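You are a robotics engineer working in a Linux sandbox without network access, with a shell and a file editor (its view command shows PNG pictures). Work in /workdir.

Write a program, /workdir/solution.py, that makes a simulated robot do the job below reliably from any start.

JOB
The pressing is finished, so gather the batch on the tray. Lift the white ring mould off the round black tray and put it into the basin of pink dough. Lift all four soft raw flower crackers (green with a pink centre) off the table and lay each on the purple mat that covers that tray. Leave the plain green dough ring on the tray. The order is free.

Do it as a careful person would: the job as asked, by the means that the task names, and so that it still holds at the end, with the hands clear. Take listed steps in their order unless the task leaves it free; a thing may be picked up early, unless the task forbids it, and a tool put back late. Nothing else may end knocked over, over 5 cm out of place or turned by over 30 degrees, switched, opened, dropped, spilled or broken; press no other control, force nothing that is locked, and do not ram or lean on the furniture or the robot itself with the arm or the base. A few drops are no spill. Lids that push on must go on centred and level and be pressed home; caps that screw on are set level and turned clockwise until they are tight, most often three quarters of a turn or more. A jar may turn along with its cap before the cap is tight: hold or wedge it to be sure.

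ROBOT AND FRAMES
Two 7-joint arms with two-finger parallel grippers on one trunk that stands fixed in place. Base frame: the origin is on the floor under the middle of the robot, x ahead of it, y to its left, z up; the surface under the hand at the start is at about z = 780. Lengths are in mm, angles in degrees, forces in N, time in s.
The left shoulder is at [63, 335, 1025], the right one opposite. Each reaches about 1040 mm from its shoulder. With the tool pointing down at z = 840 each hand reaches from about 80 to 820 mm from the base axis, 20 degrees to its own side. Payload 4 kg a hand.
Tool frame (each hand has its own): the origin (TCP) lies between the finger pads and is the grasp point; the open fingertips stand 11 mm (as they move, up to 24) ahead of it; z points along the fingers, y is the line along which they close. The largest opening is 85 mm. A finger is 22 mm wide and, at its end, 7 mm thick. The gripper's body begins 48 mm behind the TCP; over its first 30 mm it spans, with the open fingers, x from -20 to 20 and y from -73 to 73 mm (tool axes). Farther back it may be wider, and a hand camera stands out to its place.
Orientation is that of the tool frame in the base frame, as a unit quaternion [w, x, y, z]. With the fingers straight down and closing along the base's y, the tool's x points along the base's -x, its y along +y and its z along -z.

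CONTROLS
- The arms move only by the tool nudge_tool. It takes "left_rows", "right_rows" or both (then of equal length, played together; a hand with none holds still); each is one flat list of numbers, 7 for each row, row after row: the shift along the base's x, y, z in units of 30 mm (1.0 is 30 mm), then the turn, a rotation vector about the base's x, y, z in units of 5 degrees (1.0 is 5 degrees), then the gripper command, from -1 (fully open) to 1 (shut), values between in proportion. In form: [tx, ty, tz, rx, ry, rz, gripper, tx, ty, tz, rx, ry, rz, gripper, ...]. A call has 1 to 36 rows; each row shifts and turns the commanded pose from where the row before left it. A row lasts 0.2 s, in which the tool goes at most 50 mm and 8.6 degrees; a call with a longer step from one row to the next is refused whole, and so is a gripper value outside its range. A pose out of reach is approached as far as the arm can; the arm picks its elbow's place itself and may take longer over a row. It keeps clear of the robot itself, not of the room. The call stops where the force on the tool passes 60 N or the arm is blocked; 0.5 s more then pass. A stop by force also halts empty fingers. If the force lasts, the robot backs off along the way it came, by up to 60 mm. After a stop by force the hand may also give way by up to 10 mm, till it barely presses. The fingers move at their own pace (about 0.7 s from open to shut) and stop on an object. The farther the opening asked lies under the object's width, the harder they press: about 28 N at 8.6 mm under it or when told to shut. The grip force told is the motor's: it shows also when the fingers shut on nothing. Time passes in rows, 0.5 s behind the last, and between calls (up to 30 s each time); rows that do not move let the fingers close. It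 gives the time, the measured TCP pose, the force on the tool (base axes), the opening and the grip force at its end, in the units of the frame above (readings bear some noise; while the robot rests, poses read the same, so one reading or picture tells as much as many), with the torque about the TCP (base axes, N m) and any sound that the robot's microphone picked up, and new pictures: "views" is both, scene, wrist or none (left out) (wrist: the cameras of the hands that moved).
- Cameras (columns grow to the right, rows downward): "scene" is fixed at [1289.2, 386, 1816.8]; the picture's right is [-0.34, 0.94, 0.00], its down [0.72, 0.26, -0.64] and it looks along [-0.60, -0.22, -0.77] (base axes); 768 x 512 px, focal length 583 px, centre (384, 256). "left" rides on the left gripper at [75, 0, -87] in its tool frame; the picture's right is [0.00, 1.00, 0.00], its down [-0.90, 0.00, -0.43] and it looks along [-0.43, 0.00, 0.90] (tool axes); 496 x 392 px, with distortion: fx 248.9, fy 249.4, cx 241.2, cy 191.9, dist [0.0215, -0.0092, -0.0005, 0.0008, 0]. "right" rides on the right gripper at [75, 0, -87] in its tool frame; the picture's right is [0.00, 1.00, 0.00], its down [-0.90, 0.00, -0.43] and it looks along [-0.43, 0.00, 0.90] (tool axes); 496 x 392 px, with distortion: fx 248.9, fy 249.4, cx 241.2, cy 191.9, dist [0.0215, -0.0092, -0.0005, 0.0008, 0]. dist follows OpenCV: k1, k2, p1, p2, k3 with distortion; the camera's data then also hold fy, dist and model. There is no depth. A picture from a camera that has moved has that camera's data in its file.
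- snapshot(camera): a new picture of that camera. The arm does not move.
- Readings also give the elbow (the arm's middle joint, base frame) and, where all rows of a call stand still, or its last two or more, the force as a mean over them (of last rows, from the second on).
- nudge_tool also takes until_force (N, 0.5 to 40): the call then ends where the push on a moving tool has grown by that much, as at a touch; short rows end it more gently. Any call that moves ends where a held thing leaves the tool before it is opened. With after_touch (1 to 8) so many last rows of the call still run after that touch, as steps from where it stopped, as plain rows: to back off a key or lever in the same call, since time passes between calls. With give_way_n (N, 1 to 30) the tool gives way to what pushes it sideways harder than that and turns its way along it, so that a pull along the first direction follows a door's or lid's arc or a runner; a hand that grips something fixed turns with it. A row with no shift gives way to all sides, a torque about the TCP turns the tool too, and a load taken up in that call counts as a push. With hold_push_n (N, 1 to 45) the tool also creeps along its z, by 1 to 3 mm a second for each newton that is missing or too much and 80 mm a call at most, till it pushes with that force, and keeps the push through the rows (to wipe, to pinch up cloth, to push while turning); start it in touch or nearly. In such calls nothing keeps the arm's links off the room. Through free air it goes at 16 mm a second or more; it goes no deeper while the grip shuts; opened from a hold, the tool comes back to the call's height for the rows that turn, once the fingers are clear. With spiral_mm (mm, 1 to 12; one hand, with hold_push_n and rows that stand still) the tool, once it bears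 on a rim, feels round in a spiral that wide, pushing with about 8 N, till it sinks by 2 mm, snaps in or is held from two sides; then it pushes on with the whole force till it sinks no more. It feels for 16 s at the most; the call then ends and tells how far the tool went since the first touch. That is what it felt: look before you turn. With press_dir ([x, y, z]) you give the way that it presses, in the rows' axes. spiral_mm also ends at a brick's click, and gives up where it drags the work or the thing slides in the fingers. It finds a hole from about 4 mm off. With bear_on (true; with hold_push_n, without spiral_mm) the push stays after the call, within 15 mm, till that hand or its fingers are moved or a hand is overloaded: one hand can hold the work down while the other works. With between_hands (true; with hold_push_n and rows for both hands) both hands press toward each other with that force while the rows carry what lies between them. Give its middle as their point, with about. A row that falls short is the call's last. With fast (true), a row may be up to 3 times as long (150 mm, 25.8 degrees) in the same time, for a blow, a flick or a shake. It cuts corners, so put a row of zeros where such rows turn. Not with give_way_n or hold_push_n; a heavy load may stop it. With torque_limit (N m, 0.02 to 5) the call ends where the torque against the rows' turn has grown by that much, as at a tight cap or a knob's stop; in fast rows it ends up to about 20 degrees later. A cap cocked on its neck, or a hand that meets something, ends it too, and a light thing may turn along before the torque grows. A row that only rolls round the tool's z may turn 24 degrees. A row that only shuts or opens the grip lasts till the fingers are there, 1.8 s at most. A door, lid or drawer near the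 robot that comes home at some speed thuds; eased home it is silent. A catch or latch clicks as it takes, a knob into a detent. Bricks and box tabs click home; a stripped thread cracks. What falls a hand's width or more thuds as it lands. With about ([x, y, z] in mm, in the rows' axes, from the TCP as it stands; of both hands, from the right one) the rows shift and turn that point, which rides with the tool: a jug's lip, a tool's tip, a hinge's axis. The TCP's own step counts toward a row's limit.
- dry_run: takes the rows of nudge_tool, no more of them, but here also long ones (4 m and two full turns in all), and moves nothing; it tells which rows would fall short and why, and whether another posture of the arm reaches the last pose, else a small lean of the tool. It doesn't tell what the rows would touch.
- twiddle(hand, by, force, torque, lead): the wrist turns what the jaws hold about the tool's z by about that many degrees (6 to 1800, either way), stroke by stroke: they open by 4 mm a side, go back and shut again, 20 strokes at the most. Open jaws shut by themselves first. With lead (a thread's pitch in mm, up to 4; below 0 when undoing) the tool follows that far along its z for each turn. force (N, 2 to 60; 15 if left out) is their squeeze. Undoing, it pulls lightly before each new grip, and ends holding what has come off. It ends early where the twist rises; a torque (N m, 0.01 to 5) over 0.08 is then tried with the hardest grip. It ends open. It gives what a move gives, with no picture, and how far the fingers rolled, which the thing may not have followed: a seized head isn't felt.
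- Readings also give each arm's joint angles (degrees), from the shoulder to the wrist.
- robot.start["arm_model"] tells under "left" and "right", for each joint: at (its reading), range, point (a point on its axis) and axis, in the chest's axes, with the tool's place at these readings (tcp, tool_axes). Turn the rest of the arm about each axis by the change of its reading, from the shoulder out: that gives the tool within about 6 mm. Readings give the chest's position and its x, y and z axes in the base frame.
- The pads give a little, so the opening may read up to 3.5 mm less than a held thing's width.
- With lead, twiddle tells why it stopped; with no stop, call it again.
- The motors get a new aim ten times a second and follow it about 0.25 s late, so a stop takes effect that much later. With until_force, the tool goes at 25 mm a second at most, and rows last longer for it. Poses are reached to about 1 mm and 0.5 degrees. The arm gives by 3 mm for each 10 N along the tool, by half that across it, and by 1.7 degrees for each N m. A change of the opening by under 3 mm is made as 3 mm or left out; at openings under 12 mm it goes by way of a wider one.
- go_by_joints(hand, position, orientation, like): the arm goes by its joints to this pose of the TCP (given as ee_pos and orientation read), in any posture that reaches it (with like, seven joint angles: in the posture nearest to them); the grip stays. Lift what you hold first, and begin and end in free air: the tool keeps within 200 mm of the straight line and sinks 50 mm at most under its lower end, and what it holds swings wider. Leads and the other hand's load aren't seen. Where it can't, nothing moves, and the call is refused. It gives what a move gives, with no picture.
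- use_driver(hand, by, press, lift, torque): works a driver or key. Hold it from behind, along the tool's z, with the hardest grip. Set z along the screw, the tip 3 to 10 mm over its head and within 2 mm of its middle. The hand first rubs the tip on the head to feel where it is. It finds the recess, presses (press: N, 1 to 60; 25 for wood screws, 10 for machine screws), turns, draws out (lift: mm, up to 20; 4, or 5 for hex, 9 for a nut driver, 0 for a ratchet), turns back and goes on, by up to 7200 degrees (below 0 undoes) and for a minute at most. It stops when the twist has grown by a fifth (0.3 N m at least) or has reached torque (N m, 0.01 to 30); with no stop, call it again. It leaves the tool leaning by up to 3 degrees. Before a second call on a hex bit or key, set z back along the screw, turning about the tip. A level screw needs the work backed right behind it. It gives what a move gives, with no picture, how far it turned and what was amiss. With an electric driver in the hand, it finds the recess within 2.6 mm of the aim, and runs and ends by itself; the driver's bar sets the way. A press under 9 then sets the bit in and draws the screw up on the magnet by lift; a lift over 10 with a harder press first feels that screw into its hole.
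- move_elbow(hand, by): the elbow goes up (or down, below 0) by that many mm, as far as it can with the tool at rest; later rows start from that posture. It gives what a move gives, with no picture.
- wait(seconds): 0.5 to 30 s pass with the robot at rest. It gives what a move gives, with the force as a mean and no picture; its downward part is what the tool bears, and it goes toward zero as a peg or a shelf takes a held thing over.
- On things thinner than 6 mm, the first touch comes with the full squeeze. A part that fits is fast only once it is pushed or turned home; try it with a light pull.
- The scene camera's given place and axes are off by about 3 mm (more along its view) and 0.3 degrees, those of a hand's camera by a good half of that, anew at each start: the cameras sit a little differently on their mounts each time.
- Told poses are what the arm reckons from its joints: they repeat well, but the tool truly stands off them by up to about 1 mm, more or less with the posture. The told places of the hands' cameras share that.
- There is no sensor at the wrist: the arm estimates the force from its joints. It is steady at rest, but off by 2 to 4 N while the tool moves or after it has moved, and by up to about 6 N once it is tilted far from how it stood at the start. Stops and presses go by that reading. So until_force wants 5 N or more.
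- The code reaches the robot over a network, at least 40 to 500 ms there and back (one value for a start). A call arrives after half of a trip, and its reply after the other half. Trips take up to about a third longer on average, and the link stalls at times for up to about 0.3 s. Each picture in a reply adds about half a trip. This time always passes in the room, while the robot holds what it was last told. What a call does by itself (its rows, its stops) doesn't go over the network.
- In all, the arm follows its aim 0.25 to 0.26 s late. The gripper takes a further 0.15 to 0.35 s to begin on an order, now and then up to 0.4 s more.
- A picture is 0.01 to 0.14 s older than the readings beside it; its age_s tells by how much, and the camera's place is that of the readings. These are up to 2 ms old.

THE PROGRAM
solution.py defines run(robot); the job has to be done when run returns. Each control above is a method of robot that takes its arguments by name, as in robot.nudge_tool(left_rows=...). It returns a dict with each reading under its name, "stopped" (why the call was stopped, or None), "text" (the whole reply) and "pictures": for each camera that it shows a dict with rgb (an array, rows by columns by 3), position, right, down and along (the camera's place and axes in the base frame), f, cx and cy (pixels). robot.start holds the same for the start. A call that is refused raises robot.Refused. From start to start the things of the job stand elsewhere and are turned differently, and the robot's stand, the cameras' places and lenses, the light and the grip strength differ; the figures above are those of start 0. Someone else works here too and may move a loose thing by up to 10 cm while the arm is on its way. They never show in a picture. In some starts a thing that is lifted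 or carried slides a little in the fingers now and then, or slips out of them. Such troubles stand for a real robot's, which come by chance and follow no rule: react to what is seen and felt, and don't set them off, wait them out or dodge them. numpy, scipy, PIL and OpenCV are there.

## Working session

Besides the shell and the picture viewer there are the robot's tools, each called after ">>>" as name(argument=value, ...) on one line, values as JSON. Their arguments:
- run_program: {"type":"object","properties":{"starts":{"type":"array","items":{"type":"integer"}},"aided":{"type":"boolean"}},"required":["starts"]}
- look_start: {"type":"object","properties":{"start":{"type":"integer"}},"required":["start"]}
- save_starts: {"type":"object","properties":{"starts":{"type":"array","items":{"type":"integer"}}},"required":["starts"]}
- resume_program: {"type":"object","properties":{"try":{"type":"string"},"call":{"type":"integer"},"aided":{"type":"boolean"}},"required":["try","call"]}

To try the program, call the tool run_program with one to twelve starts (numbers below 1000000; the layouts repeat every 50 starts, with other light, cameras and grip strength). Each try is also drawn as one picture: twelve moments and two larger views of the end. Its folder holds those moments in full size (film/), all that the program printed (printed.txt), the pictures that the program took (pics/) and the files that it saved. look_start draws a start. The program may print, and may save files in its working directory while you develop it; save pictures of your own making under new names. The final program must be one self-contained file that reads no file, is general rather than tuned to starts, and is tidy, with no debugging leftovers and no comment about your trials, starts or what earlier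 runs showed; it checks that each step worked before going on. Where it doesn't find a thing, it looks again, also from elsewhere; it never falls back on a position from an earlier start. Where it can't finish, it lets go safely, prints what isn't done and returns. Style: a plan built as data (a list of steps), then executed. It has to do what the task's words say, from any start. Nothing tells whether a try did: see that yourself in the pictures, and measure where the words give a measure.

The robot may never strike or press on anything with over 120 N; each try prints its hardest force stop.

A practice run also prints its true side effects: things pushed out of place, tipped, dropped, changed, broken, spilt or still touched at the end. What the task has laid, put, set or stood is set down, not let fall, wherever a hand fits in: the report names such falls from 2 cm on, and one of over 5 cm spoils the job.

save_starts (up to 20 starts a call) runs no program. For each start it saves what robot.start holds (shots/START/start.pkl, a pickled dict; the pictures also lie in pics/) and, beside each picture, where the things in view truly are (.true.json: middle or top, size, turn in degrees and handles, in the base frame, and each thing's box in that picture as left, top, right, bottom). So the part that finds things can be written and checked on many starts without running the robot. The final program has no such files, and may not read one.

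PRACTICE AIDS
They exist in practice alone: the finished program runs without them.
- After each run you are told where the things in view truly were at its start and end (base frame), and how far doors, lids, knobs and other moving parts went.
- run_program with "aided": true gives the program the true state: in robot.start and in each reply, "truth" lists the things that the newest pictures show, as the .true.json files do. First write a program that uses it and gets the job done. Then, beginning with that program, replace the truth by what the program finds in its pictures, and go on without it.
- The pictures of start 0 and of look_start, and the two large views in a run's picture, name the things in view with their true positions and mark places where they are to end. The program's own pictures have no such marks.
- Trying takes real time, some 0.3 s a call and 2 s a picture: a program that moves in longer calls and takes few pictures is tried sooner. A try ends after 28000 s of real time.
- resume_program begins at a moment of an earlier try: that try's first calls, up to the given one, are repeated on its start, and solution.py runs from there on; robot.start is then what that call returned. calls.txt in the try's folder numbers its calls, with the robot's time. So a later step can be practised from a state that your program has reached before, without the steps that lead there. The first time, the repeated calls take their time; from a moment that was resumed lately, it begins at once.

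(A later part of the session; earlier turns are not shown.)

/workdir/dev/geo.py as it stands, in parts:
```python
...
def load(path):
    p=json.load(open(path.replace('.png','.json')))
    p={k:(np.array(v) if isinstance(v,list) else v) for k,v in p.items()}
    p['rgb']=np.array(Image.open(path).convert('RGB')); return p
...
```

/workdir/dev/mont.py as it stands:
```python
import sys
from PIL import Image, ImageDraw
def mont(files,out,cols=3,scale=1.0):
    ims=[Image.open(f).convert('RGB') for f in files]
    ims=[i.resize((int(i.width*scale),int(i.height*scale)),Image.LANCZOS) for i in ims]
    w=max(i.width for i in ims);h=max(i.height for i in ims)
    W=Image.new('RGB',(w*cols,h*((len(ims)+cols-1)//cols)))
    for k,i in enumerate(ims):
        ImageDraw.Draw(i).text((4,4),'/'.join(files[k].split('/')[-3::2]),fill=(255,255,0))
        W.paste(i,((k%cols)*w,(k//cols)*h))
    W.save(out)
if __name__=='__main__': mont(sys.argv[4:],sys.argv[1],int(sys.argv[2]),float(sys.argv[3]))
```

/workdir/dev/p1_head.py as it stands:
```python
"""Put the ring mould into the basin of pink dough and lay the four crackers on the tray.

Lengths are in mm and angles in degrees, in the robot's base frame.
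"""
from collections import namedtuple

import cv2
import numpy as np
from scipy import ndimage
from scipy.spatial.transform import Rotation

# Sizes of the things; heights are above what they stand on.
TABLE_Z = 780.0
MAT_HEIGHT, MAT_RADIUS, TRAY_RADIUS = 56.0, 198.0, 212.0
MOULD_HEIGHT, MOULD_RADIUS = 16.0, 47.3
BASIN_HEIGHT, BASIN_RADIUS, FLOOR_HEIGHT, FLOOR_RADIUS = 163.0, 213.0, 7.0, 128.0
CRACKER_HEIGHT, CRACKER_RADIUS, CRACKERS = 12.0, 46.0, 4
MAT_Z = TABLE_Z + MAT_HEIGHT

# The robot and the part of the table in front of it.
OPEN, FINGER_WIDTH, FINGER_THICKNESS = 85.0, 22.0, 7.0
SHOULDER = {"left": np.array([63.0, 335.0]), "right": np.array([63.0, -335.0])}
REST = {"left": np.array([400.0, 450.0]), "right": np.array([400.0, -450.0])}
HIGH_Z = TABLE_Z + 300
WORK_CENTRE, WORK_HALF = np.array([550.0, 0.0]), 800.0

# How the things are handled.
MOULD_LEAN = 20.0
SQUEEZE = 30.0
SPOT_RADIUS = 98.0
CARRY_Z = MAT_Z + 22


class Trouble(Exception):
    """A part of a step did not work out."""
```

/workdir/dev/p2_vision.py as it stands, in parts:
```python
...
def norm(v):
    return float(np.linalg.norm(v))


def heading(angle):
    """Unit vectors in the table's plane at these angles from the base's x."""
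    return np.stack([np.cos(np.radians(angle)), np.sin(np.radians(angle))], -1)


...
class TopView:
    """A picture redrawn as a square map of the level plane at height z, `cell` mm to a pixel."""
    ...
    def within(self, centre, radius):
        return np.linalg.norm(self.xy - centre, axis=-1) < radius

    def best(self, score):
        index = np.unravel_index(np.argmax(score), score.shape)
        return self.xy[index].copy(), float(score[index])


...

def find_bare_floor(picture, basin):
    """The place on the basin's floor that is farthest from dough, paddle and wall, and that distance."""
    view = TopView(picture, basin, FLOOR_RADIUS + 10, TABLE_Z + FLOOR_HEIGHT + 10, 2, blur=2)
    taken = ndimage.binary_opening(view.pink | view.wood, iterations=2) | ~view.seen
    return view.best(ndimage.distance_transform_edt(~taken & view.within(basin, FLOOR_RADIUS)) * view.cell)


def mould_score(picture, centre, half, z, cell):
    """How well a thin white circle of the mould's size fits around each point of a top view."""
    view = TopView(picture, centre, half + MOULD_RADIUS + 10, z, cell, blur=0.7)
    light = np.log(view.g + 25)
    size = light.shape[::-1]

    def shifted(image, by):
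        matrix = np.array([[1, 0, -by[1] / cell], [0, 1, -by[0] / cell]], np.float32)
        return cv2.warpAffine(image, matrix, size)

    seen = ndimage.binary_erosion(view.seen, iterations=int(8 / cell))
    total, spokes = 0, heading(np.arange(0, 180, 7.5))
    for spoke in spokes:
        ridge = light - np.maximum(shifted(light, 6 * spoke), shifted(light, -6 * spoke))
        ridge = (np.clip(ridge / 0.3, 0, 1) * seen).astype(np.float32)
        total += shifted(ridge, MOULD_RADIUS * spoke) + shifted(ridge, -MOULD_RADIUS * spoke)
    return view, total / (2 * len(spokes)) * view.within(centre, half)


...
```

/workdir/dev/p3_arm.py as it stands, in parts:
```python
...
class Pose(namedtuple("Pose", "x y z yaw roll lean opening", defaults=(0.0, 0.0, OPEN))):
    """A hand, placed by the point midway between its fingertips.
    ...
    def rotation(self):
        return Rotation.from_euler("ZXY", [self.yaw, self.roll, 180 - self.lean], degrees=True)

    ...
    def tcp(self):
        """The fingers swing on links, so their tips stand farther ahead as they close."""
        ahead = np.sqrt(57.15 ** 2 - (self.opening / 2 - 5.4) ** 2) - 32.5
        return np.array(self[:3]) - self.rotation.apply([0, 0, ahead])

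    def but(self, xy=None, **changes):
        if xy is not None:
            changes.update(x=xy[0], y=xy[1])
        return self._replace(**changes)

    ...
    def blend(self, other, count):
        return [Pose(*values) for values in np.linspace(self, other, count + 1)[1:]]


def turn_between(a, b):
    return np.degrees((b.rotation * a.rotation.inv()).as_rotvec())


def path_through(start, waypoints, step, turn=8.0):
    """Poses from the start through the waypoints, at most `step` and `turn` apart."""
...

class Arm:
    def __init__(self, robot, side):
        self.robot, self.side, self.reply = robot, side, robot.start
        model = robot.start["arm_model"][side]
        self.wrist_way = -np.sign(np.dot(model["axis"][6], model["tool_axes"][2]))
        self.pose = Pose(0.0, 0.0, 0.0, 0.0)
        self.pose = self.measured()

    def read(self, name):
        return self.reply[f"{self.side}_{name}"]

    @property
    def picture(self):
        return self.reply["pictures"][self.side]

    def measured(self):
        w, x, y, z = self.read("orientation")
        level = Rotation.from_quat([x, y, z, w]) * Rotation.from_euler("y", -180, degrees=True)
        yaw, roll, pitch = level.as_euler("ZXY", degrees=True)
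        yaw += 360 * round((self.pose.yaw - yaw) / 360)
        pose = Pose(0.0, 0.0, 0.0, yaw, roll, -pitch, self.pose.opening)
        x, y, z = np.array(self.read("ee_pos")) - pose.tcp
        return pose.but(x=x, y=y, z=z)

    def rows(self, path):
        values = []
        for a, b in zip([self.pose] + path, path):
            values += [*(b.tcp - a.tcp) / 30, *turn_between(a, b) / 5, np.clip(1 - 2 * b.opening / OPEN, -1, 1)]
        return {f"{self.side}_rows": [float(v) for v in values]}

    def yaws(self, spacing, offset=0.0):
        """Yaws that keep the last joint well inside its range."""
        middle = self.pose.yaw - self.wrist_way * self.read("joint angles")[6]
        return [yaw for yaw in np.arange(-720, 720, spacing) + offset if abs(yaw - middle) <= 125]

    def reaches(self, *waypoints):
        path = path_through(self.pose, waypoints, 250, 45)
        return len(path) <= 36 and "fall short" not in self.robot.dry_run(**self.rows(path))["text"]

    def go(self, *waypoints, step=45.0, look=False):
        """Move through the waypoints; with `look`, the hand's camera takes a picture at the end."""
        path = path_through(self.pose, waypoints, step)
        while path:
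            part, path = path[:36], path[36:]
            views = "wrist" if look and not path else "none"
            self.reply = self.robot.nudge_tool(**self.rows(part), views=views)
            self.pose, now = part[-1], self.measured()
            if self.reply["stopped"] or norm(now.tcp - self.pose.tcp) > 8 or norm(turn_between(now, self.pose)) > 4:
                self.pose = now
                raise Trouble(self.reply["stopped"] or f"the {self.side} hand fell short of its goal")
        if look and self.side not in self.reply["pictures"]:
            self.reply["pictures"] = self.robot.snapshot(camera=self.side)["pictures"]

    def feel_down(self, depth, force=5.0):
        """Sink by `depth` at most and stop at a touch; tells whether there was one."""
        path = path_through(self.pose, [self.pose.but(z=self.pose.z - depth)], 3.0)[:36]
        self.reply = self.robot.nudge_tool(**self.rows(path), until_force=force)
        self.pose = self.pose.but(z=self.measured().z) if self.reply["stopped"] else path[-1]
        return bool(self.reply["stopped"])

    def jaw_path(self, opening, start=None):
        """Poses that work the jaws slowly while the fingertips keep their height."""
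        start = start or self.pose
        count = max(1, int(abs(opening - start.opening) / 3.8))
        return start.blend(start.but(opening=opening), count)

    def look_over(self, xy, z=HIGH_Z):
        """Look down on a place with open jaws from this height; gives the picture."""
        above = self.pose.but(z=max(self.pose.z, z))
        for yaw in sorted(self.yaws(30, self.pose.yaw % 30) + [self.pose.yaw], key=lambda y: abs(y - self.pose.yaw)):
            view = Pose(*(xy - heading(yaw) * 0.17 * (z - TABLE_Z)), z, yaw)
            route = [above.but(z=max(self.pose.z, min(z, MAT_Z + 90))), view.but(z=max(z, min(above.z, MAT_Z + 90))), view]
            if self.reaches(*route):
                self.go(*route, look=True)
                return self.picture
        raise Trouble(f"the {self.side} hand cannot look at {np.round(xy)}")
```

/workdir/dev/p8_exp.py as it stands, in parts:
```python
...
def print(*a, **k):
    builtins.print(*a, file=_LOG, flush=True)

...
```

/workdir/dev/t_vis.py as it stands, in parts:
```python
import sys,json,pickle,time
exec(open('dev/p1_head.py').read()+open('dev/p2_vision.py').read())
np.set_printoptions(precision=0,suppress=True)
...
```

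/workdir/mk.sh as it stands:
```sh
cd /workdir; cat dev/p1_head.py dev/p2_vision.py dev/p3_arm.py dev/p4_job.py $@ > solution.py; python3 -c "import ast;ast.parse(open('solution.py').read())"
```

```bash
cd /workdir && cat dev/e6.py; cut -c1-220 runs/008_start0/printed.txt; cut -c1-220 runs/008_start9/printed.txt
```

```text
LOG=open('trials.txt','a')
def log(*a): print(*a,file=LOG,flush=True)
def true(a,xy):
    T=[t for t in a.last['truth'] if t['name']=='raw flower cracker']
    return min(T,key=lambda t:np.hypot(*(np.array(t['centre'][:2])-xy)))
def rel(a):
    t=true(a,a.p[:2]); tz=a.get('ee_pos')[2]-tip(a.get('width'))
    return '%5.1f'%(t['centre'][2]-tz)
def strip(a,c,u,z0):
    t=true(a,c); side=np.sign((np.array(t['centre'][:2])-c)@u); u3=np.array([*u,0])*side
    p=np.array([*c,z0+tip(85)+24]); a.go(p,step=5,views='wrist')
    w=52; path=[(p+u3*(85-x)/2+[0,0,tip(x)-tip(85)],a.q,x) for x in np.linspace(85,w,7)[1:]]
    a.play(path,views='wrist')
    a.go([*a.p[:2],z0+tip(w)+8],step=4,views='wrist'); f=a.get('wrist_force')[2]
    p=a.p; a.play([(p+u3*(x-w)/2+[0,0,tip(x)-tip(w)],a.q,x) for x in np.linspace(w,85,7)[1:]],views='wrist')
    a.go(a.p+[0,0,18],step=4,views='wrist'); t=true(a,c)
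    log('      strip side',side,'F',f,'->',t['centre'],t['top_z'])
def trial(a,k,c,home,yaw,w,w2,views='none'):
    q=pointing(yaw)
    pic=a.go([*c,865],q,OPEN,views='wrist')['pictures']['right']
    c,E=outline(pic,c); u=np.array([-np.sin(np.radians(yaw)),np.cos(np.radians(yaw))]); v=np.array([u[1],-u[0]])
    band=E[np.abs((E-c)@v)<12]@u; c=c+u*((band.max()+band.min())/2-c@u); wid=np.ptp(band)
    a.go([*c,803]); a.go([*c,786],step=3,until_force=5)
    z0=a.get('ee_pos')[2]-11; a.p[:2]=c
    a.play(a.jaw(w,6,dz=-0.7),views=views); gf=a.get('gripper_force'); r0=rel(a)
    top=np.array([*home,a.p[2]+32]); path=a.line([*c,top[2]],step=8)
    path=[(P+[0,0,tip(x)-tip(w)],Q,x) for (P,Q,_),x in zip(path,np.linspace(w,w2,len(path)))]; top[2]=path[-1][0][2]; w1,w=w,w2
    a.play(path,views=views); r1=rel(a); gf1=a.get('gripper_force')
    a.play([(top+[0,10*(1-np.cos(t)),0],q,w) for t in np.linspace(0,4*np.pi,17)[1:]]); r2=rel(a)
    dropped=true(a,c)['centre'][2]<790 and true(a,c)['top_z']<798
    head='%d yaw %4d w %d>%d wid %.0f z0 %.1f gf %.1f %.1f rel %s %s %s'%(k,yaw,w1,w,wid,z0,gf,gf1,r0,r1,r2)
    if dropped:
        a.go([*c,865],w=OPEN); log(head,'DROPPED'); return np.array(true(a,c)['centre'][:2])
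    c=home
    a.go([*c,z0+tip(w)+1],step=7)
    a.play(a.jaw(OPEN,5),views=views); r3=rel(a); t0=true(a,c)
    a.go([*c,806],step=4,views=views); t1=true(a,c)
    stuck=t1['centre'][2]>t0['centre'][2]+1.5
    log(head,'| open',r3,'z',t0['centre'][2],t1['centre'][2],t1['top_z'],'STUCK' if stuck else '')
    if stuck: strip(a,c,u,z0)
    a.go([*c,865])
    return np.array(true(a,c)['centre'][:2])
def run(robot):
    a=Arm(robot,'right')
    C=sorted([np.array(t['centre'][:2]) for t in robot.start['truth'] if t['name']=='raw flower cracker'],key=lambda c:c[0])
    H=[c+d for c,d in zip(C,[(-8,10),(0,-10),(0,0),(0,-10)])]
    sg=1 if a.get('joint angles')[6]<0 else -1
    for yaw,w,w2 in [(90,64,64),(45,66,56),(0,60,60),(70,56,56)]:
        for k in range(4):
            C[k]=trial(a,k,C[k],H[k],yaw*sg,w,w2)
Traceback (most recent call last):
  File "solution.py", line 118, in run
    C[k]=trial(a,k,C[k],H[k],yaw*sg,w,w2)
         ~~~~~^^^^^^^^^^^^^^^^^^^^^^^^^^^
  File "solution.py", line 97, in trial
    a.play([(top+[0,10*(1-np.cos(t)),0],q,w) for t in np.linspace(0,4*np.pi,17)[1:]]); r2=rel(a)
    ~~~~~~^^^^^^^^^^^^^^^^^^^^^^^^^^^^^^^^^^^^^^^^^^^^^^^^^^^^^^^^^^^^^^^^^^^^^^^^^^^
  File "solution.py", line 56, in play
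    s.last=s.r.nudge_tool(**{s.h+'_rows':s.rows(path)},**k)
           ~~~~~~~~~~~~~~^^^^^^^^^^^^^^^^^^^^^^^^^^^^^^^^^^
Refused: row 1 steps farther than a row can; nothing moved
Traceback (most recent call last):
  File "solution.py", line 118, in run
    C[k]=trial(a,k,C[k],H[k],yaw*sg,w,w2)
         ~~~~~^^^^^^^^^^^^^^^^^^^^^^^^^^^
  File "solution.py", line 97, in trial
    a.play([(top+[0,10*(1-np.cos(t)),0],q,w) for t in np.linspace(0,4*np.pi,17)[1:]]); r2=rel(a)
    ~~~~~~^^^^^^^^^^^^^^^^^^^^^^^^^^^^^^^^^^^^^^^^^^^^^^^^^^^^^^^^^^^^^^^^^^^^^^^^^^^
  File "solution.py", line 56, in play
    s.last=s.r.nudge_tool(**{s.h+'_rows':s.rows(path)},**k)
           ~~~~~~~~~~~~~~^^^^^^^^^^^^^^^^^^^^^^^^^^^^^^^^^^
Refused: row 1 steps farther than a row can; nothing moved
```

```bash
cd /workdir && cat runs/008_start0/trials.txt runs/008_start9/trials.txt runs/007_start9/trials.txt 2>/dev/null | cut -c1-170; tail -n 2 runs/011_start[123]/calls.txt; cat runs/011_start[123]/log.txt | grep EXC
```

```text
0 yaw   90 w 64>64 wid 90 z0 779.8 gf 2.0 0.1 rel   4.1  -2.6  -5.6 | open   3.6 z 784.0 784.0 793.0 
1 yaw   90 w 64>64 wid 93 z0 779.8 gf 2.0 0.2 rel   4.0  -3.1  -6.6 | open   4.1 z 785.0 784.0 793.0 
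2 yaw   90 w 64>64 wid 92 z0 779.8 gf 1.4 0.9 rel   5.3   3.2  -0.7 | open   4.2 z 785.0 785.0 792.0 
3 yaw   90 w 64>64 wid 90 z0 779.6 gf 2.5 0.9 rel   5.2   0.9  -3.9 | open   4.2 z 785.0 788.0 798.0 STUCK
      strip side -1.0 F 5.2 -> [509.0, -459.0, 785.0] 793.0
0 yaw   45 w 66>56 wid 97 z0 781.1 gf 2.1 0.0 rel   3.4 -28.0 -27.9 DROPPED
1 yaw   45 w 66>56 wid 95 z0 779.8 gf 2.5 1.3 rel   5.3   6.3   6.0 | open   5.0 z 785.0 790.0 801.0 STUCK
      strip side -1.0 F 2.2 -> [382.0, -494.0, 792.0] 819.0
2 yaw   45 w 66>56 wid 96 z0 786.1 gf 0.9 0.2 rel   1.5 -30.5 -31.0 DROPPED
3 yaw   45 w 66>56 wid 96 z0 781.2 gf 3.0 0.1 rel   2.9 -27.8 -27.1 DROPPED
0 yaw    0 w 60>60 wid 93 z0 781.7 gf 2.9 0.0 rel   3.2  -9.3 -16.5 | open   0.8 z 784.0 784.0 793.0 
0 yaw  -90 w 64>64 wid 90 z0 779.8 gf 2.8 0.2 rel   4.2  -1.5  -5.6 | open   3.4 z 784.0 784.0 793.0 
1 yaw  -90 w 64>64 wid 95 z0 780.0 gf 2.3 0.7 rel   5.0  -3.9  -7.5 | open   4.5 z 785.0 785.0 793.0 
2 yaw  -90 w 64>64 wid 91 z0 782.0 gf 2.2 0.1 rel   6.0 -27.7 -27.3 DROPPED
3 yaw  -90 w 64>64 wid 91 z0 780.1 gf 2.5 0.4 rel   6.0   4.2   0.9 | open   4.3 z 785.0 788.0 800.0 STUCK
      strip side 1.0 F 3.8 -> [507.0, -462.0, 784.0] 793.0
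0 yaw  -45 w 66>56 wid 95 z0 780.1 gf 2.9 0.6 rel   4.9   6.3   6.2 | open   5.1 z 786.0 785.0 795.0 
1 yaw  -45 w 66>56 wid 91 z0 780.5 gf 2.9 1.5 rel   5.2   3.2   2.2 | open   3.9 z 785.0 785.0 793.0 
2 yaw  -45 w 66>56 wid 85 z0 780.3 gf 2.2 0.6 rel  12.8  13.9  13.5 | open  12.6 z 794.0 802.0 827.0 STUCK
      strip side 1.0 F 2.4 -> [472.0, -254.0, 786.0] 796.0
3 yaw  -45 w 66>56 wid 94 z0 780.4 gf 2.5 0.7 rel   4.6   7.8   7.9 | open   5.4 z 786.0 785.0 796.0 
0 yaw    0 w 60>60 wid 94 z0 780.8 gf 2.0 0.7 rel   8.5   9.7  10.0 | open   4.5 z 786.0 786.0 796.0 
1 yaw    0 w 60>60 wid 87 z0 781.9 gf 1.1 0.0 rel  11.6  10.4   8.1 | open   2.5 z 785.0 790.0 798.0 STUCK
      strip side 1.0 F 4.3 -> [365.0, -421.0, 792.0] 812.0
0 yaw -90 w 52 wid 90 z0 779.8 gf 2.6 0.4  13.3/ 9.0  14.0/ 8.9  13.5/10.0  14.3/ 9.9 | open   7.9/16.0 z 791.0 797.0 STUCK
      z 795.0
      z 795.0
      z 795.0
1 yaw -90 w 52 wid 110 z0 783.8 gf 1.8 0.0   0.5/39.6 -30.2/40.0 -30.0/40.0 -30.4/40.0 DROPPED
2 yaw -90 w 52 wid 144 z0 787.7 gf 1.6 0.0  -2.5/32.3 -33.6/30.9 -33.0/30.9 -33.0/30.9 DROPPED
3 yaw -90 w 52 wid 90 z0 780.3 gf 2.6 1.4  10.4/ 4.5   9.9/ 5.5  10.1/ 5.2  10.3/ 5.5 | open   5.2/13.4 z 791.0 798.0 STUCK
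      z 797.0
      z 797.0
      z 797.0
0 yaw -45 w 45 wid 241 z0 786.3 gf 3.8 0.1  -1.1/ 7.9 -19.4/ 9.3 DROPPED
1 yaw -45 w 45 wid 192 z0 790.1 gf 2.0 0.1  -5.0/31.8 -36.0/31.8 -36.1/31.8 -36.1/31.8 DROPPED
2 yaw -45 w 45 wid 192 z0 791.4 gf 2.2 0.0  -4.7/32.7 -38.2/34.1 -37.8/34.1 -37.7/34.1 DROPPED
3 yaw -45 w 45 wid 80 z0 780.2 gf 1.2 0.3   8.7/ 2.6   7.3/ 2.6   6.6/ 2.4   6.5/ 2.4 | open  10.8/ 1.8 z 791.0 791.0 STUCK
      z 791.0
      z 791.0
      z 791.0
0 yaw 0 w 52 wid 196 z0 785.1 gf 2.0 0.5   3.7/ 8.1  -6.4/ 6.1  -7.3/ 5.2  -8.1/ 5.2 | open  -0.3/ 8.4 z 787.0 787.0 STUCK
      z 787.0
      z 787.0
      z 787.0
1 yaw 0 w 52 wid 196 z0 788.6 gf 0.1 0.2   0.0/ 3.9 -16.3/ 3.5 DROPPED
2 yaw 0 w 52 wid 191 z0 788.0 gf 0.9 0.3   0.7/ 6.6  -0.6/ 6.8  -1.2/ 7.8  -1.6/ 7.8 | open  -1.9/ 6.7 z 787.0 787.0 STUCK
      z 787.0
      z 787.0
      z 787.0
3 yaw 0 w 52 wid 102 z0 780.5 gf 1.3 0.6  10.7/ 4.5   7.1/ 4.5   3.5/ 4.1   0.9/ 3.4 | open   9.1/ 5.0 z 790.0 790.0 STUCK
      z 790.0
      z 790.0
      z 790.0
==> runs/011_start1/calls.txt <==
36 77.0 s nudge_tool
37 78.1 s nudge_tool

==> runs/011_start2/calls.txt <==
69 143.3 s nudge_tool
70 147.5 s nudge_tool

==> runs/011_start3/calls.txt <==
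25 25.3 s nudge_tool
26 26.8 s nudge_tool
R sq30rock EXC Trouble('the right hand fell short of its goal')
```

```bash
cd /workdir && for s in 0 1 2; do echo $s; cut -c1-20,100-200 runs/011_start$s/log.txt; ls runs/011_start$s/pics/*.png | xargs -n1 basename | cut -c1-3 | tr '\n' ' '; echo; done
```

```text
0
R sq30slow first -1  up z 848 top +12 | see c -5.5 shift +5.0 -6.3 STUCK -1 after z 841 top 847
R sq22+10  first -1  up z 845 top +11 | see c +6.1 shift +2.4 +4.1 STUCK +1 after z 841 top 848
R sq30     first -1 p z 849 top +11 | see c +5.8 shift +1.4 +1.3 STUCK +1 after z 840 top 848
R sq30rock first +1 up z 844 top +10 | see c -10.5 shift +3.3 -4.4 STUCK -1 after z 840 top 848
000 000 000 002 004 007 009 015 016 018 019 021 022 024 025 027 028 032 034 040 041 042 044 045 047 048 050 051 053 056 059 064 065 067 068 070 071 073 074 075 077 080 083 088 089 090 092 093 094 096 097 098 099 
1
R sq30rock first -1 up z 846 top +15 | see c +8.2 shift +1.4 +4.2 STUCK +1 after z 853 top 883
R sq30slow first -1 up z 847 top +8 | see c -6.5 shift +1.4 -4.8 STUCK -1 after z 848 top 861
000 000 000 002 004 007 009 015 016 017 019 021 022 024 025 027 028 031 034 039 040 042 043 045 046 047 
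2
R sq30     first -1  up z 850 top +23 | see c +15.8 shift +2.3 +2.0 STUCK +1 after z 850 top 869
R sq30rock first -1 up z 847 top +10 | see c +8.6 shift +2.8 +3.8 STUCK +1 after z 840 top 848
R sq30slow first -1 up z 850 top +11 | see c +8.9 shift -1.9 +1.5 STUCK +1 after z 840 top 849
R sq22+10  first +1 p z 848 top +10 | see c -13.6 shift -0.2 -2.7 STUCK -1 after z 853 top 871
000 000 000 002 004 007 009 014 016 017 019 020 021 023 026 029 034 035 036 038 040 041 043 044 045 047 050 053 058 059 060 062 063 064 066 067 068 070 073 076 081 082 083 085 086 087 088 
```

```bash
cd /workdir && P=runs/011_start1/pics; Q=runs/011_start2/pics; python3 dev/mont.py v/a.png 6 0.55 $P/019_right.png $P/021_right.png $P/022_right.png $P/024_right.png $P/025_right.png $P/028_right.png $P/043_right.png $P/045_right.png $P/046_right.png $P/047_right.png $P/047_right.png $P/047_right.png $Q/019_right.png $Q/020_right.png $Q/021_right.png $Q/023_right.png $Q/023_right.png $Q/023_right.png  $Q/082_right.png $Q/083_right.png $Q/085_right.png $Q/086_right.png $Q/087_right.png $Q/088_right.png; cat runs/011_start1/calls.txt | sed -n 8,40p | tr '\n' ';'
```

```text
8 15.0 s nudge_tool;9 16.1 s nudge_tool;10 18.1 s nudge_tool;11 20.0 s nudge_tool;12 22.2 s nudge_tool;13 23.8 s nudge_tool;14 26.6 s nudge_tool;15 32.8 s nudge_tool;16 34.4 s nudge_tool;17 38.6 s nudge_tool;18 40.7 s nudge_tool;19 43.8 s nudge_tool;20 45.4 s nudge_tool;21 47.0 s nudge_tool;22 48.2 s nudge_tool;23 48.5 s dry_run;24 50.8 s nudge_tool;25 51.2 s dry_run;26 52.9 s nudge_tool;27 53.9 s nudge_tool;28 55.6 s nudge_tool;29 57.5 s nudge_tool;30 61.5 s nudge_tool;31 63.2 s nudge_tool;32 67.4 s nudge_tool;33 70.6 s nudge_tool;34 72.3 s nudge_tool;35 75.3 s nudge_tool;36 77.0 s nudge_tool;37 78.1 s nudge_tool;
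```

View /workdir/v/a.png

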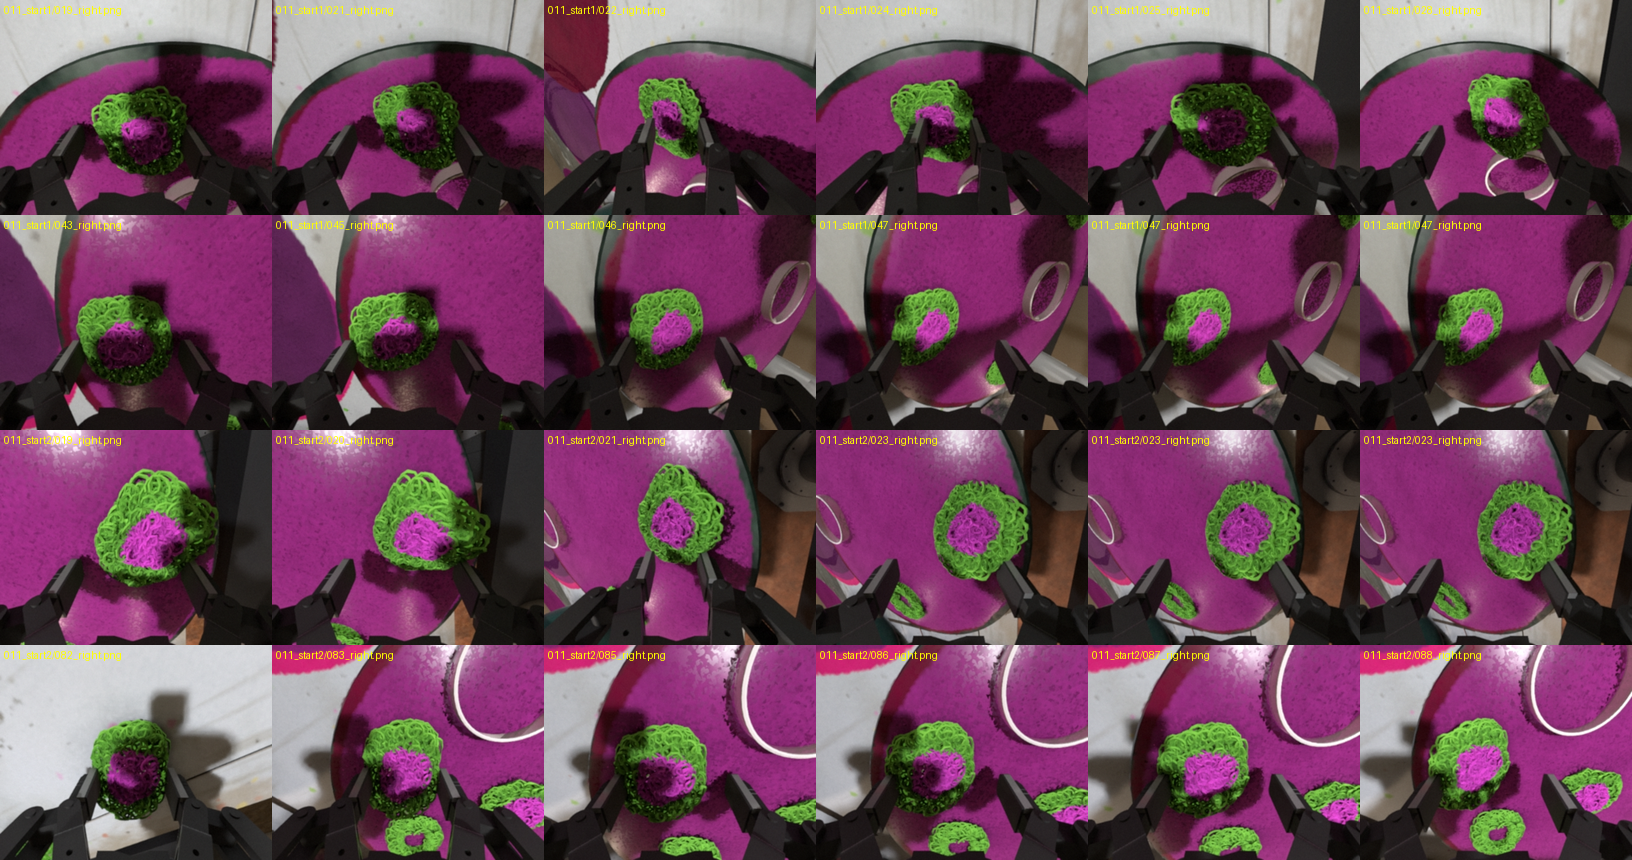

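```bash
cd /workdir && cat > solution.py <<'EOF'
import numpy as np
def run(robot):
    print(robot.start["text"][:900])
    r=robot.nudge_tool(right_rows=[0,0,0,0,0,0,-0.4])
    print(r["text"][:500])
    r=robot.nudge_tool(right_rows=[0,0,0.5,0,0,0,-0.4])
    print(r["text"][:500])
    r=robot.dry_run(right_rows=[0,0,0.5,0,0,0,-0.4, 0,0,0,0,0,-12,-0.4, 0,0,0,0,0,24,-0.4])
    print(r["text"][:900]); print([k for k in r])
    print(robot.start.keys())
EOF
```

```text
(no output)
```

>>> resume_program(try="011_start3", call=25)

```text
start 3: the program ran to its end; ended at 32 s after 3 calls; force stops 0; side effects: raw is still touched; picture: runs/012_start3/film.png
truly, at the start (base frame, mm): ring mould middle [394.0, -36.0, 842.0], turned -111.0 degrees; pink dough basin middle [784.0, 500.0, 863.0], turned -90.0 degrees; raw flower cracker middle [352.0, -285.0, 784.0]; round tray top top [449.0, 58.0, 832.0], turned -90.0 degrees; raw flower cracker middle [361.0, -399.0, 784.0]; raw flower cracker middle [485.0, -256.0, 785.0]; raw flower cracker middle [500.0, -399.0, 784.0]; net mat middle [440.0, 53.0, 835.0], its own corners [[300.0, 193.0, 835.0], [302.0, -85.0, 835.0], [560.0, -101.0, 835.0], [579.0, 191.0, 835.0]], 100% lying open; net mat middle [448.0, 58.0, 834.0], its own corners [[318.0, 207.0, 834.0], [296.0, -74.0, 834.0], [578.0, -92.0, 834.0], [583.0, 204.0, 834.0]], 100% lying open; net mat middle [453.0, 62.0, 833.0], its own corners [[311.0, 208.0, 833.0], [320.0, -94.0, 833.0], [595.0, -84.0, 833.0], [585.0, 216.0, 833.0]], 100% lying open; round footed tray middle [449.0, 58.0, 806.0], turned -90.0 degrees; green dough ring middle [436.0, 192.0, 839.0]
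truly, at the end (base frame, mm): ring mould middle [394.0, -36.0, 842.0], turned -111.0 degrees; pink dough basin middle [784.0, 500.0, 863.0], turned -90.0 degrees; raw flower cracker middle [352.0, -285.0, 784.0]; round tray top top [449.0, 58.0, 832.0], turned -90.0 degrees; raw flower cracker middle [361.0, -399.0, 784.0]; raw flower cracker middle [551.0, -48.0, 865.0]; raw flower cracker middle [500.0, -399.0, 784.0]; net mat middle [448.0, 58.0, 834.0], its own corners [[318.0, 207.0, 834.0], [296.0, -74.0, 834.0], [578.0, -92.0, 834.0], [583.0, 204.0, 834.0]], 100% lying open; net mat middle [453.0, 62.0, 833.0], its own corners [[311.0, 208.0, 833.0], [320.0, -94.0, 833.0], [595.0, -84.0, 833.0], [585.0, 216.0, 833.0]], 100% lying open; net mat middle [440.0, 53.0, 835.0], its own corners [[300.0, 193.0, 835.0], [302.0, -85.0, 835.0], [560.0, -101.0, 835.0], [579.0, 191.0, 835.0]], 100% lying open; round footed tray middle [449.0, 58.0, 806.0], turned -90.0 degrees; pink dough plunger middle [392.0, 459.0, 815.0], turned 16.0 degrees; green dough ring middle [436.0, 192.0, 839.0]; pink dough press middle [388.0, 472.0, 813.0], turned 16.0 degrees; green dough paddle middle [366.0, 676.0, 932.0], turned 121.0 degrees; net mat middle [755.0, -290.0, 781.0], its own corners [[631.0, -125.0, 781.0], [619.0, -442.0, 781.0], [908.0, -426.0, 781.0], [891.0, -138.0, 784.0]], 100% lying open
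.23, -0.01, 0.12]
left_width: 85.2
left_gripper_force: 0.0
left_joint angles: [79.0, -24.4, 74.1, 99.6, 23.4, 87.6, 172.6]
left_elbow: [38.1, 497.0, 1410.0]
right_ee_pos: [549.5, -51.1, 875.5]
right_orientation: [-0.003, 0.087, 0.996, 0.0]
right_wrist_force: [0.6, 1.8, -1.5]
right_ft_torque: [-0.3, 0.12, -0.1]
right_width: 63.2
right_gripper_force: 0.1
right_joint angles: [175.4, -70.2, 93.9, 76.6, 69.6, 91.0, 98.5]
right_elbow: [453.0, -350.1, 1174.0]
right hand out of reach, approached as far as the arm can: row 11 (row 11: joint 1 at its end (1 is at the shoulder); short by 17.0 mm and 0.0 degrees)
right joints allow a turn about the tool's z of: [270.0, -80.0]
chest position: [-0.0, -0.0, 1024.7]
chest axes: [[1.0, 0.0, 0.0], [0.0, 1.0, 0.0]
time_s: 31.0
left_ee_pos: [348.5, 450.1, 1090.8]
left_orientation: [0.0, 0.0, 1.0, -0.001]
left_wrist_force: [-0.8, -0.6, 0.5]
left_mean force: [-0.71, -0.61, 0.49]
left_ft_torque: [0.24, 0.0, 0.12]
left_width: 85.2
left_gripper_force: 0.0
left_joint angles: [79.0, -24.4, 74.1, 99.6, 23.4, 87.6, 172.6]
left_elbow: [38.1, 497.0, 1410.0]
right_ee_pos: [549.6, -51.1, 876.4]
right_orientation: [-0.002, 0.087, 0.996, 0.0]
right_wrist_force: [0.7, 1.6, -0.9]
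right_mean force: [0.73, 1.56, -0.9]
right_
time_s: 32.0
left_ee_pos: [348.6, 450.1, 1090.8]
left_orientation: [0.0, 0.0, 1.0, -0.001]
left_wrist_force: [-0.7, -0.7, 0.5]
left_ft_torque: [0.24, 0.0, 0.14]
left_width: 85.2
left_gripper_force: 0.1
left_joint angles: [79.0, -24.4, 74.1, 99.6, 23.4, 87.6, 172.6]
left_elbow: [38.1, 497.0, 1410.0]
right_ee_pos: [550.5, -51.6, 890.9]
right_orientation: [-0.002, 0.087, 0.996, 0.001]
right_wrist_force: [0.9, 2.7, -2.2]
right_ft_torque: [-0.5, 0.07, -0.09]
right_width: 59.2
right_gripper_force: 0.4
right hand would fall short: row 2, 3 (row 2: joint 1 at its end (1 is at the shoulder); short by 2.0 mm and 29.0 degrees; another posture of the arm reaches the last pose)
['stopped', 'text', 'right hand would fall short', 'pictures']
dict_keys(['stopped', 'text', 'time_s', 'left_ee_pos', 'left_orientation', 'left_wrist_force', 'left_ft_torque', 'left_width', 'left_gripper_force', 'left_joint angles', 'left_elbow', 'right_ee_pos', 'right_orientation', 'right_wrist_force', 'right_ft_torque', 'right_width', 'right_gripper_force', 'right_joint angles', 'right_elbow', 'right hand out of reach, approached as far as the arm can', "right joints allow a turn about the tool's z of", 'chest position', 'chest axes', 'pictures', 'arm_model'])
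```

```bash
cd /workdir && python3 - <<'EOF'
import pickle,numpy as np
np.set_printoptions(precision=2,suppress=True,linewidth=150)
d=pickle.load(open('shots/0/start.pkl','rb'))
for s in ('left','right'):
    m=d['arm_model'][s]
    for k in m: print(s,k,np.array(m[k]).tolist())
for s in range(20):
    d=pickle.load(open(f'shots/{s}/start.pkl','rb'))
    print(s,np.round(d['left_joint angles']),np.round(d['left_ee_pos']),np.round(d['right_joint angles']),np.round(d['right_ee_pos']))
EOF
```

```text
left at [29.43, 26.2, -11.63, 49.84, 5.24, 104.38, 141.41]
left range [[-175.0, 175.0], [-126.0, 126.0], [-175.0, 175.0], [2.0, 145.0], [-175.0, 175.0], [-117.0, 117.0], [-175.0, 175.0]]
left point [[60.0, 330.0, -128.4], [62.6, 334.7, 0.0], [146.7, 294.6, 188.8], [223.5, 244.1, 378.1], [377.2, 113.3, 430.4], [457.4, 49.2, 456.7], [457.2, 49.0, 289.2]]
left axis [[0.0, 0.0, -1.0], [0.4913, 0.871, 0.0], [0.3845, -0.2169, 0.8973], [0.6388, 0.7642, -0.089], [0.7573, -0.6041, 0.2482], [0.6237, 0.7816, -0.0005], [-0.0005, -0.0002, -1.0]]
left slides [False, False, False, False, False, False, False]
left tcp [457.1, 49.0, 147.2]
left tool_axes [[-1.0, -0.0001, 0.0005], [-0.0001, 1.0, -0.0002], [-0.0005, -0.0002, -1.0]]
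right at [63.96, 18.98, 98.89, 83.25, -18.99, 99.24, -147.77]
right range [[-175.0, 175.0], [-126.0, 126.0], [-175.0, 175.0], [2.0, 145.0], [-175.0, 175.0], [-117.0, 117.0], [-175.0, 175.0]]
right point [[60.0, -330.0, -128.4], [64.8, -332.4, 0.0], [100.6, -273.7, 198.9], [134.1, -207.3, 395.8], [311.6, -312.2, 427.3], [400.1, -367.8, 444.4], [400.2, -367.8, 276.9]]
right axis [[0.0, 0.0, 1.0], [-0.8985, 0.4391, 0.0], [-0.1428, -0.2922, -0.9456], [0.549, 0.7716, -0.3213], [-0.8346, 0.5268, -0.161], [0.5338, 0.8456, -0.0002], [-0.0002, 0.0004, 1.0]]
right slides [False, False, False, False, False, False, False]
right tcp [400.2, -367.8, 134.9]
right tool_axes [[-1.0, 0.0005, -0.0002], [0.0005, 1.0, -0.0004], [0.0002, -0.0004, -1.0]]
0 [ 29.  26. -12.  50.   5. 104. 141.] [ 457.   49. 1172.] [  64.   19.   99.   83.  -19.   99. -148.] [ 400. -368. 1160.]
1 [ 30.  25.  -8.  54.   4. 102. 143.] [ 456.   54. 1161.] [  43.   20.   75.   79.  -20.   96. -150.] [ 452. -386. 1137.]
2 [ 39.  10.   1.  70.  -0. 100. 143.] [ 364.   95. 1183.] [  46.   19.   78.   80.  -19.   95. -151.] [ 445. -380. 1136.]
3 [ 38.  13.  -4.  75.   1.  92. 139.] [ 371.   62. 1136.] [ 87. -13.  47.  77.  10. 111. 143.] [ 293. -236. 1242.]
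4 [ 35.  30.  -6.  42.   3. 108. 141.] [ 459.   22. 1180.] [119. -35.  60.  88.  32. 108. 127.] [ 356. -291. 1165.]
5 [ 27.  25. -14.  52.   6. 104. 142.] [ 456.   62. 1174.] [ 33.  -0.   6.  76.   0. 105. 152.] [ 326. -188. 1216.]
6 [ 38.  12.  -2.  76.   0.  92. 140.] [ 370.   69. 1136.] [ 76.  -9.  42.  78.   6. 109. 147.] [ 299. -228. 1232.]
7 [ 34.  14. -10.  68.   2.  98. 137.] [ 371.   62. 1169.] [ 85.  -8.  50.  79.   6. 105. 147.] [ 313. -209. 1217.]
8 [ 40.  16.  -2.  61.   1. 103. 138.] [ 373.   51. 1193.] [  31.   10.   64.   77.   -9.   98. -148.] [ 402. -456. 1172.]
9 [ 36.  15.  -8.  68.   2.  97. 137.] [ 372.   53. 1160.] [ 83. -18.  56.  87.  15. 103. 155.] [ 329. -321. 1189.]
10 [ 35.  28.  -2.  39.   1. 113. 144.] [ 457.   44. 1207.] [113. -30.  78.  86.  30.  99. 149.] [ 413. -354. 1136.]
11 [ 36.  12.  -5.  72.   1.  96. 140.] [ 369.   75. 1160.] [-42.  15. -76.  75.  15. 101. 149.] [ 391. -242. 1187.]
12 [ 36.  30.  -1.  36.   0. 114. 144.] [ 459.   37. 1212.] [ 32.  -3.   5.  82.   0. 100. 153.] [ 320. -199. 1193.]
13 [ 44.  40.  -0.  22.   0. 118. 136.] [ 456.  -53. 1183.] [  32.   12.   59.   81.  -10.   92. -154.] [ 431. -420. 1137.]
14 [ 41.  20.  -9.  65.   3.  95. 131.] [ 376.   -0. 1136.] [104. -15.  74.  82.  15. 101. 152.] [ 364. -281. 1187.]
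15 [ 30.  41.  -8.  30.   6. 109. 146.] [ 544.   23. 1136.] [  -2.    1.    9.   81.   -0.   98. -168.] [ 376. -393. 1179.]
16 [ 31.  30. -12.  36.   7. 115. 141.] [ 458.   46. 1217.] [117. -36.  58.  88.  32. 110. 126.] [ 348. -300. 1172.]
17 [ 33.  27.  -6.  45.   3. 108. 143.] [ 459.   43. 1184.] [119. -33.  79.  84.  33. 101. 145.] [ 425. -339. 1136.]
18 [ 36.  34.  -9.  30.   6. 116. 139.] [ 460.    4. 1203.] [ -96.  -22.  -67.   87.  -20.  101. -153.] [ 347. -302. 1163.]
19 [ 52.  22.   8.  63.  -3.  95. 135.] [ 376.  -16. 1136.] [ 88. -16.  61.  82.  14. 105. 156.] [ 339. -310. 1206.]
```

```bash
cd /workdir && cat > /tmp/patch.py <<'EOF'
s = open('dev/p3_arm.py').read()
i = s.index('class Arm:')
s = s[:i] + '''class Arm:
    def __init__(self, robot, side):
        self.robot, self.side, self.reply = robot, side, robot.start
        self.pose = Pose(0.0, 0.0, 0.0, 0.0)
        self.pose = self.measured()
        self.picture = None

    def read(self, name):
        return self.reply[f"{self.side}_{name}"]

    def measured(self):
        w, x, y, z = self.read("orientation")
        level = Rotation.from_quat([x, y, z, w]) * Rotation.from_euler("y", -180, degrees=True)
        yaw, roll, pitch = level.as_euler("ZXY", degrees=True)
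        yaw += 360 * round((self.pose.yaw - yaw) / 360)
        pose = Pose(0.0, 0.0, 0.0, yaw, roll, -pitch, self.pose.opening)
        x, y, z = np.array(self.read("ee_pos")) - pose.tcp
        return pose.but(x=x, y=y, z=z)

    def rows(self, path):
        values = []
        for a, b in zip([self.pose] + path, path):
            values += [*(b.tcp - a.tcp) / 30, *turn_between(a, b) / 5, np.clip(1 - 2 * b.opening / OPEN, -1, 1)]
        return {f"{self.side}_rows": [float(v) for v in values]}

    def reaches(self, *waypoints):
        path = path_through(self.pose, waypoints, 250, 45)
        return len(path) <= 36 and "fall short" not in self.robot.dry_run(**self.rows(path))["text"]

    def go(self, *waypoints, step=45.0, look=False):
        """Move through the waypoints; with `look`, the hand's camera takes a picture at the end."""
        path = path_through(self.pose, waypoints, step)
        while path:
            part, path = path[:36], path[36:]
            self.reply = self.robot.nudge_tool(**self.rows(part), views="wrist" if look and not path else "none")
            self.pose, now = part[-1], self.measured()
            if self.reply["stopped"] or "out of reach" in self.reply["text"]:
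                self.pose = now
                raise Trouble(self.reply["stopped"] or f"the {self.side} hand fell short of its goal")
        if look:
            pictures = self.reply["pictures"]
            if self.side not in pictures:
                pictures = self.robot.snapshot(camera=self.side)["pictures"]
            self.picture = pictures[self.side]

    def feel_down(self, depth, force=5.0):
        """Sink by `depth` at most and stop at a touch; tells whether there was one."""
        path = path_through(self.pose, [self.pose.but(z=self.pose.z - depth)], 3.0)
        for first in range(0, len(path), 36):
            part = path[first:first + 36]
            self.reply = self.robot.nudge_tool(**self.rows(part), until_force=force)
            self.pose = part[-1]
            if self.reply["stopped"]:
                self.pose = self.pose.but(z=self.measured().z)
                return True
        return False

    def jaw_path(self, opening, start=None):
        """Poses that work the jaws slowly while the fingertips keep their height."""
        start = start or self.pose
        count = max(1, int(abs(opening - start.opening) / 3.8))
        return start.blend(start.but(opening=opening), count)

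    def rest(self):
        """Rise, and go aside into a posture that leaves every joint room to turn."""
        rest = Pose(*REST[self.side], REST_Z, 180.0, opening=self.pose.opening)
        if self.pose.z < HIGH_Z:
            inward = (SHOULDER[self.side] - self.pose.xy) * 0.1
            self.go(self.pose.but(z=max(self.pose.z, MAT_Z + 90)), self.pose.but(self.pose.xy + inward, z=HIGH_Z))
        x, y, z, w = rest.rotation.as_quat()
        self.reply = self.robot.go_by_joints(hand=self.side, position=rest.tcp.tolist(),
                                             orientation=[w, x, y, z], like=REST_JOINTS)
        self.pose = rest
        if self.reply["stopped"] or norm(self.measured().tcp - rest.tcp) > 10:
            self.pose = self.measured()
            raise Trouble(f"the {self.side} arm did not reach its resting place")

    def look_over(self, xy, z=HIGH_Z, yaw=None):
        """Look down on a place with open jaws from this height; gives the picture."""
        yaw = self.pose.yaw if yaw is None else yaw
        clear = MAT_Z + 60
        start = self.pose.but(z=max(self.pose.z, clear))
        for yaw in sorted(YAWS[::3], key=lambda other: abs(other - yaw)):
            view = Pose(*(xy - heading(yaw) * 0.17 * (z - TABLE_Z)), z, yaw)
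            route = [start, view.but(z=max(z, clear)), view]
            if self.reaches(*route):
                self.go(*route, look=True)
                return self.picture
        raise Trouble(f"the {self.side} hand cannot look at {np.round(xy)}")
'''
open('dev/p3_arm.py','w').write(s)
s = open('dev/p1_head.py').read()
s = s.replace('HIGH_Z = TABLE_Z + 300\n', '''REST_JOINTS = [-19.0, 10.0, 0.0, 90.0, 0.0, 80.0, 19.0]
YAWS = np.arange(100.0, 281.0, 10.0)
HIGH_Z, REST_Z = TABLE_Z + 300, TABLE_Z + 340
''').replace('CARRY_Z = MAT_Z + 22', 'CARRY_Z = MAT_Z + 25')
open('dev/p1_head.py','w').write(s)
s = open('dev/p2_vision.py').read()
i = s.index('def find_bare_floor'); j = s.index('def mould_score')
s = s[:i] + '''def find_bare_floor(picture, basin):
    """The place on the basin's floor that is farthest from the dough, the paddle and the wall."""
    view = TopView(picture, basin, FLOOR_RADIUS + 10, TABLE_Z + FLOOR_HEIGHT + 10, 2, blur=2)
    taken = ndimage.binary_opening(view.pink | view.wood, iterations=6) | ~view.seen
    return view.best(ndimage.distance_transform_edt(~taken & view.within(basin, FLOOR_RADIUS)) * view.cell)


''' + s[j:]
open('dev/p2_vision.py','w').write(s)
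EOF
python3 /tmp/patch.py; cat > /tmp/t.py <<'EOF'
import sys; sys.path.insert(0,'dev')
exec(open('dev/p1_head.py').read()+open('dev/p2_vision.py').read())
import geo
print(open('dev/geo.py').read()[:700])
EOF
python3 /tmp/t.py
```

```text
import numpy as np, cv2, json
from PIL import Image
def load(path):
    p=json.load(open(path.replace('.png','.json')))
    p={k:(np.array(v) if isinstance(v,list) else v) for k,v in p.items()}
    p['rgb']=np.array(Image.open(path).convert('RGB')); return p
def project(pic,P):
    d=np.asarray(P,float)-pic['position']
    z=d@pic['along']; z=np.where(z<1,np.nan,z)
    x=d@pic['right']/z; y=d@pic['down']/z
    if 'dist' in pic:
        k1,k2,p1,p2,k3=pic['dist']; r2=x*x+y*y
        k=1+k1*r2+k2*r2**2+k3*r2**3
        x,y=x*k+2*p1*x*y+p2*(r2+2*x*x), y*k+p1*(r2+2*y*y)+2*p2*x*y
        x=np.where(r2>3,np.nan,x)
    return np.stack([pic['cx']+pic['f']*x,pic['cy']+pic.get('fy',pic['f'])*y],-1)
de
```

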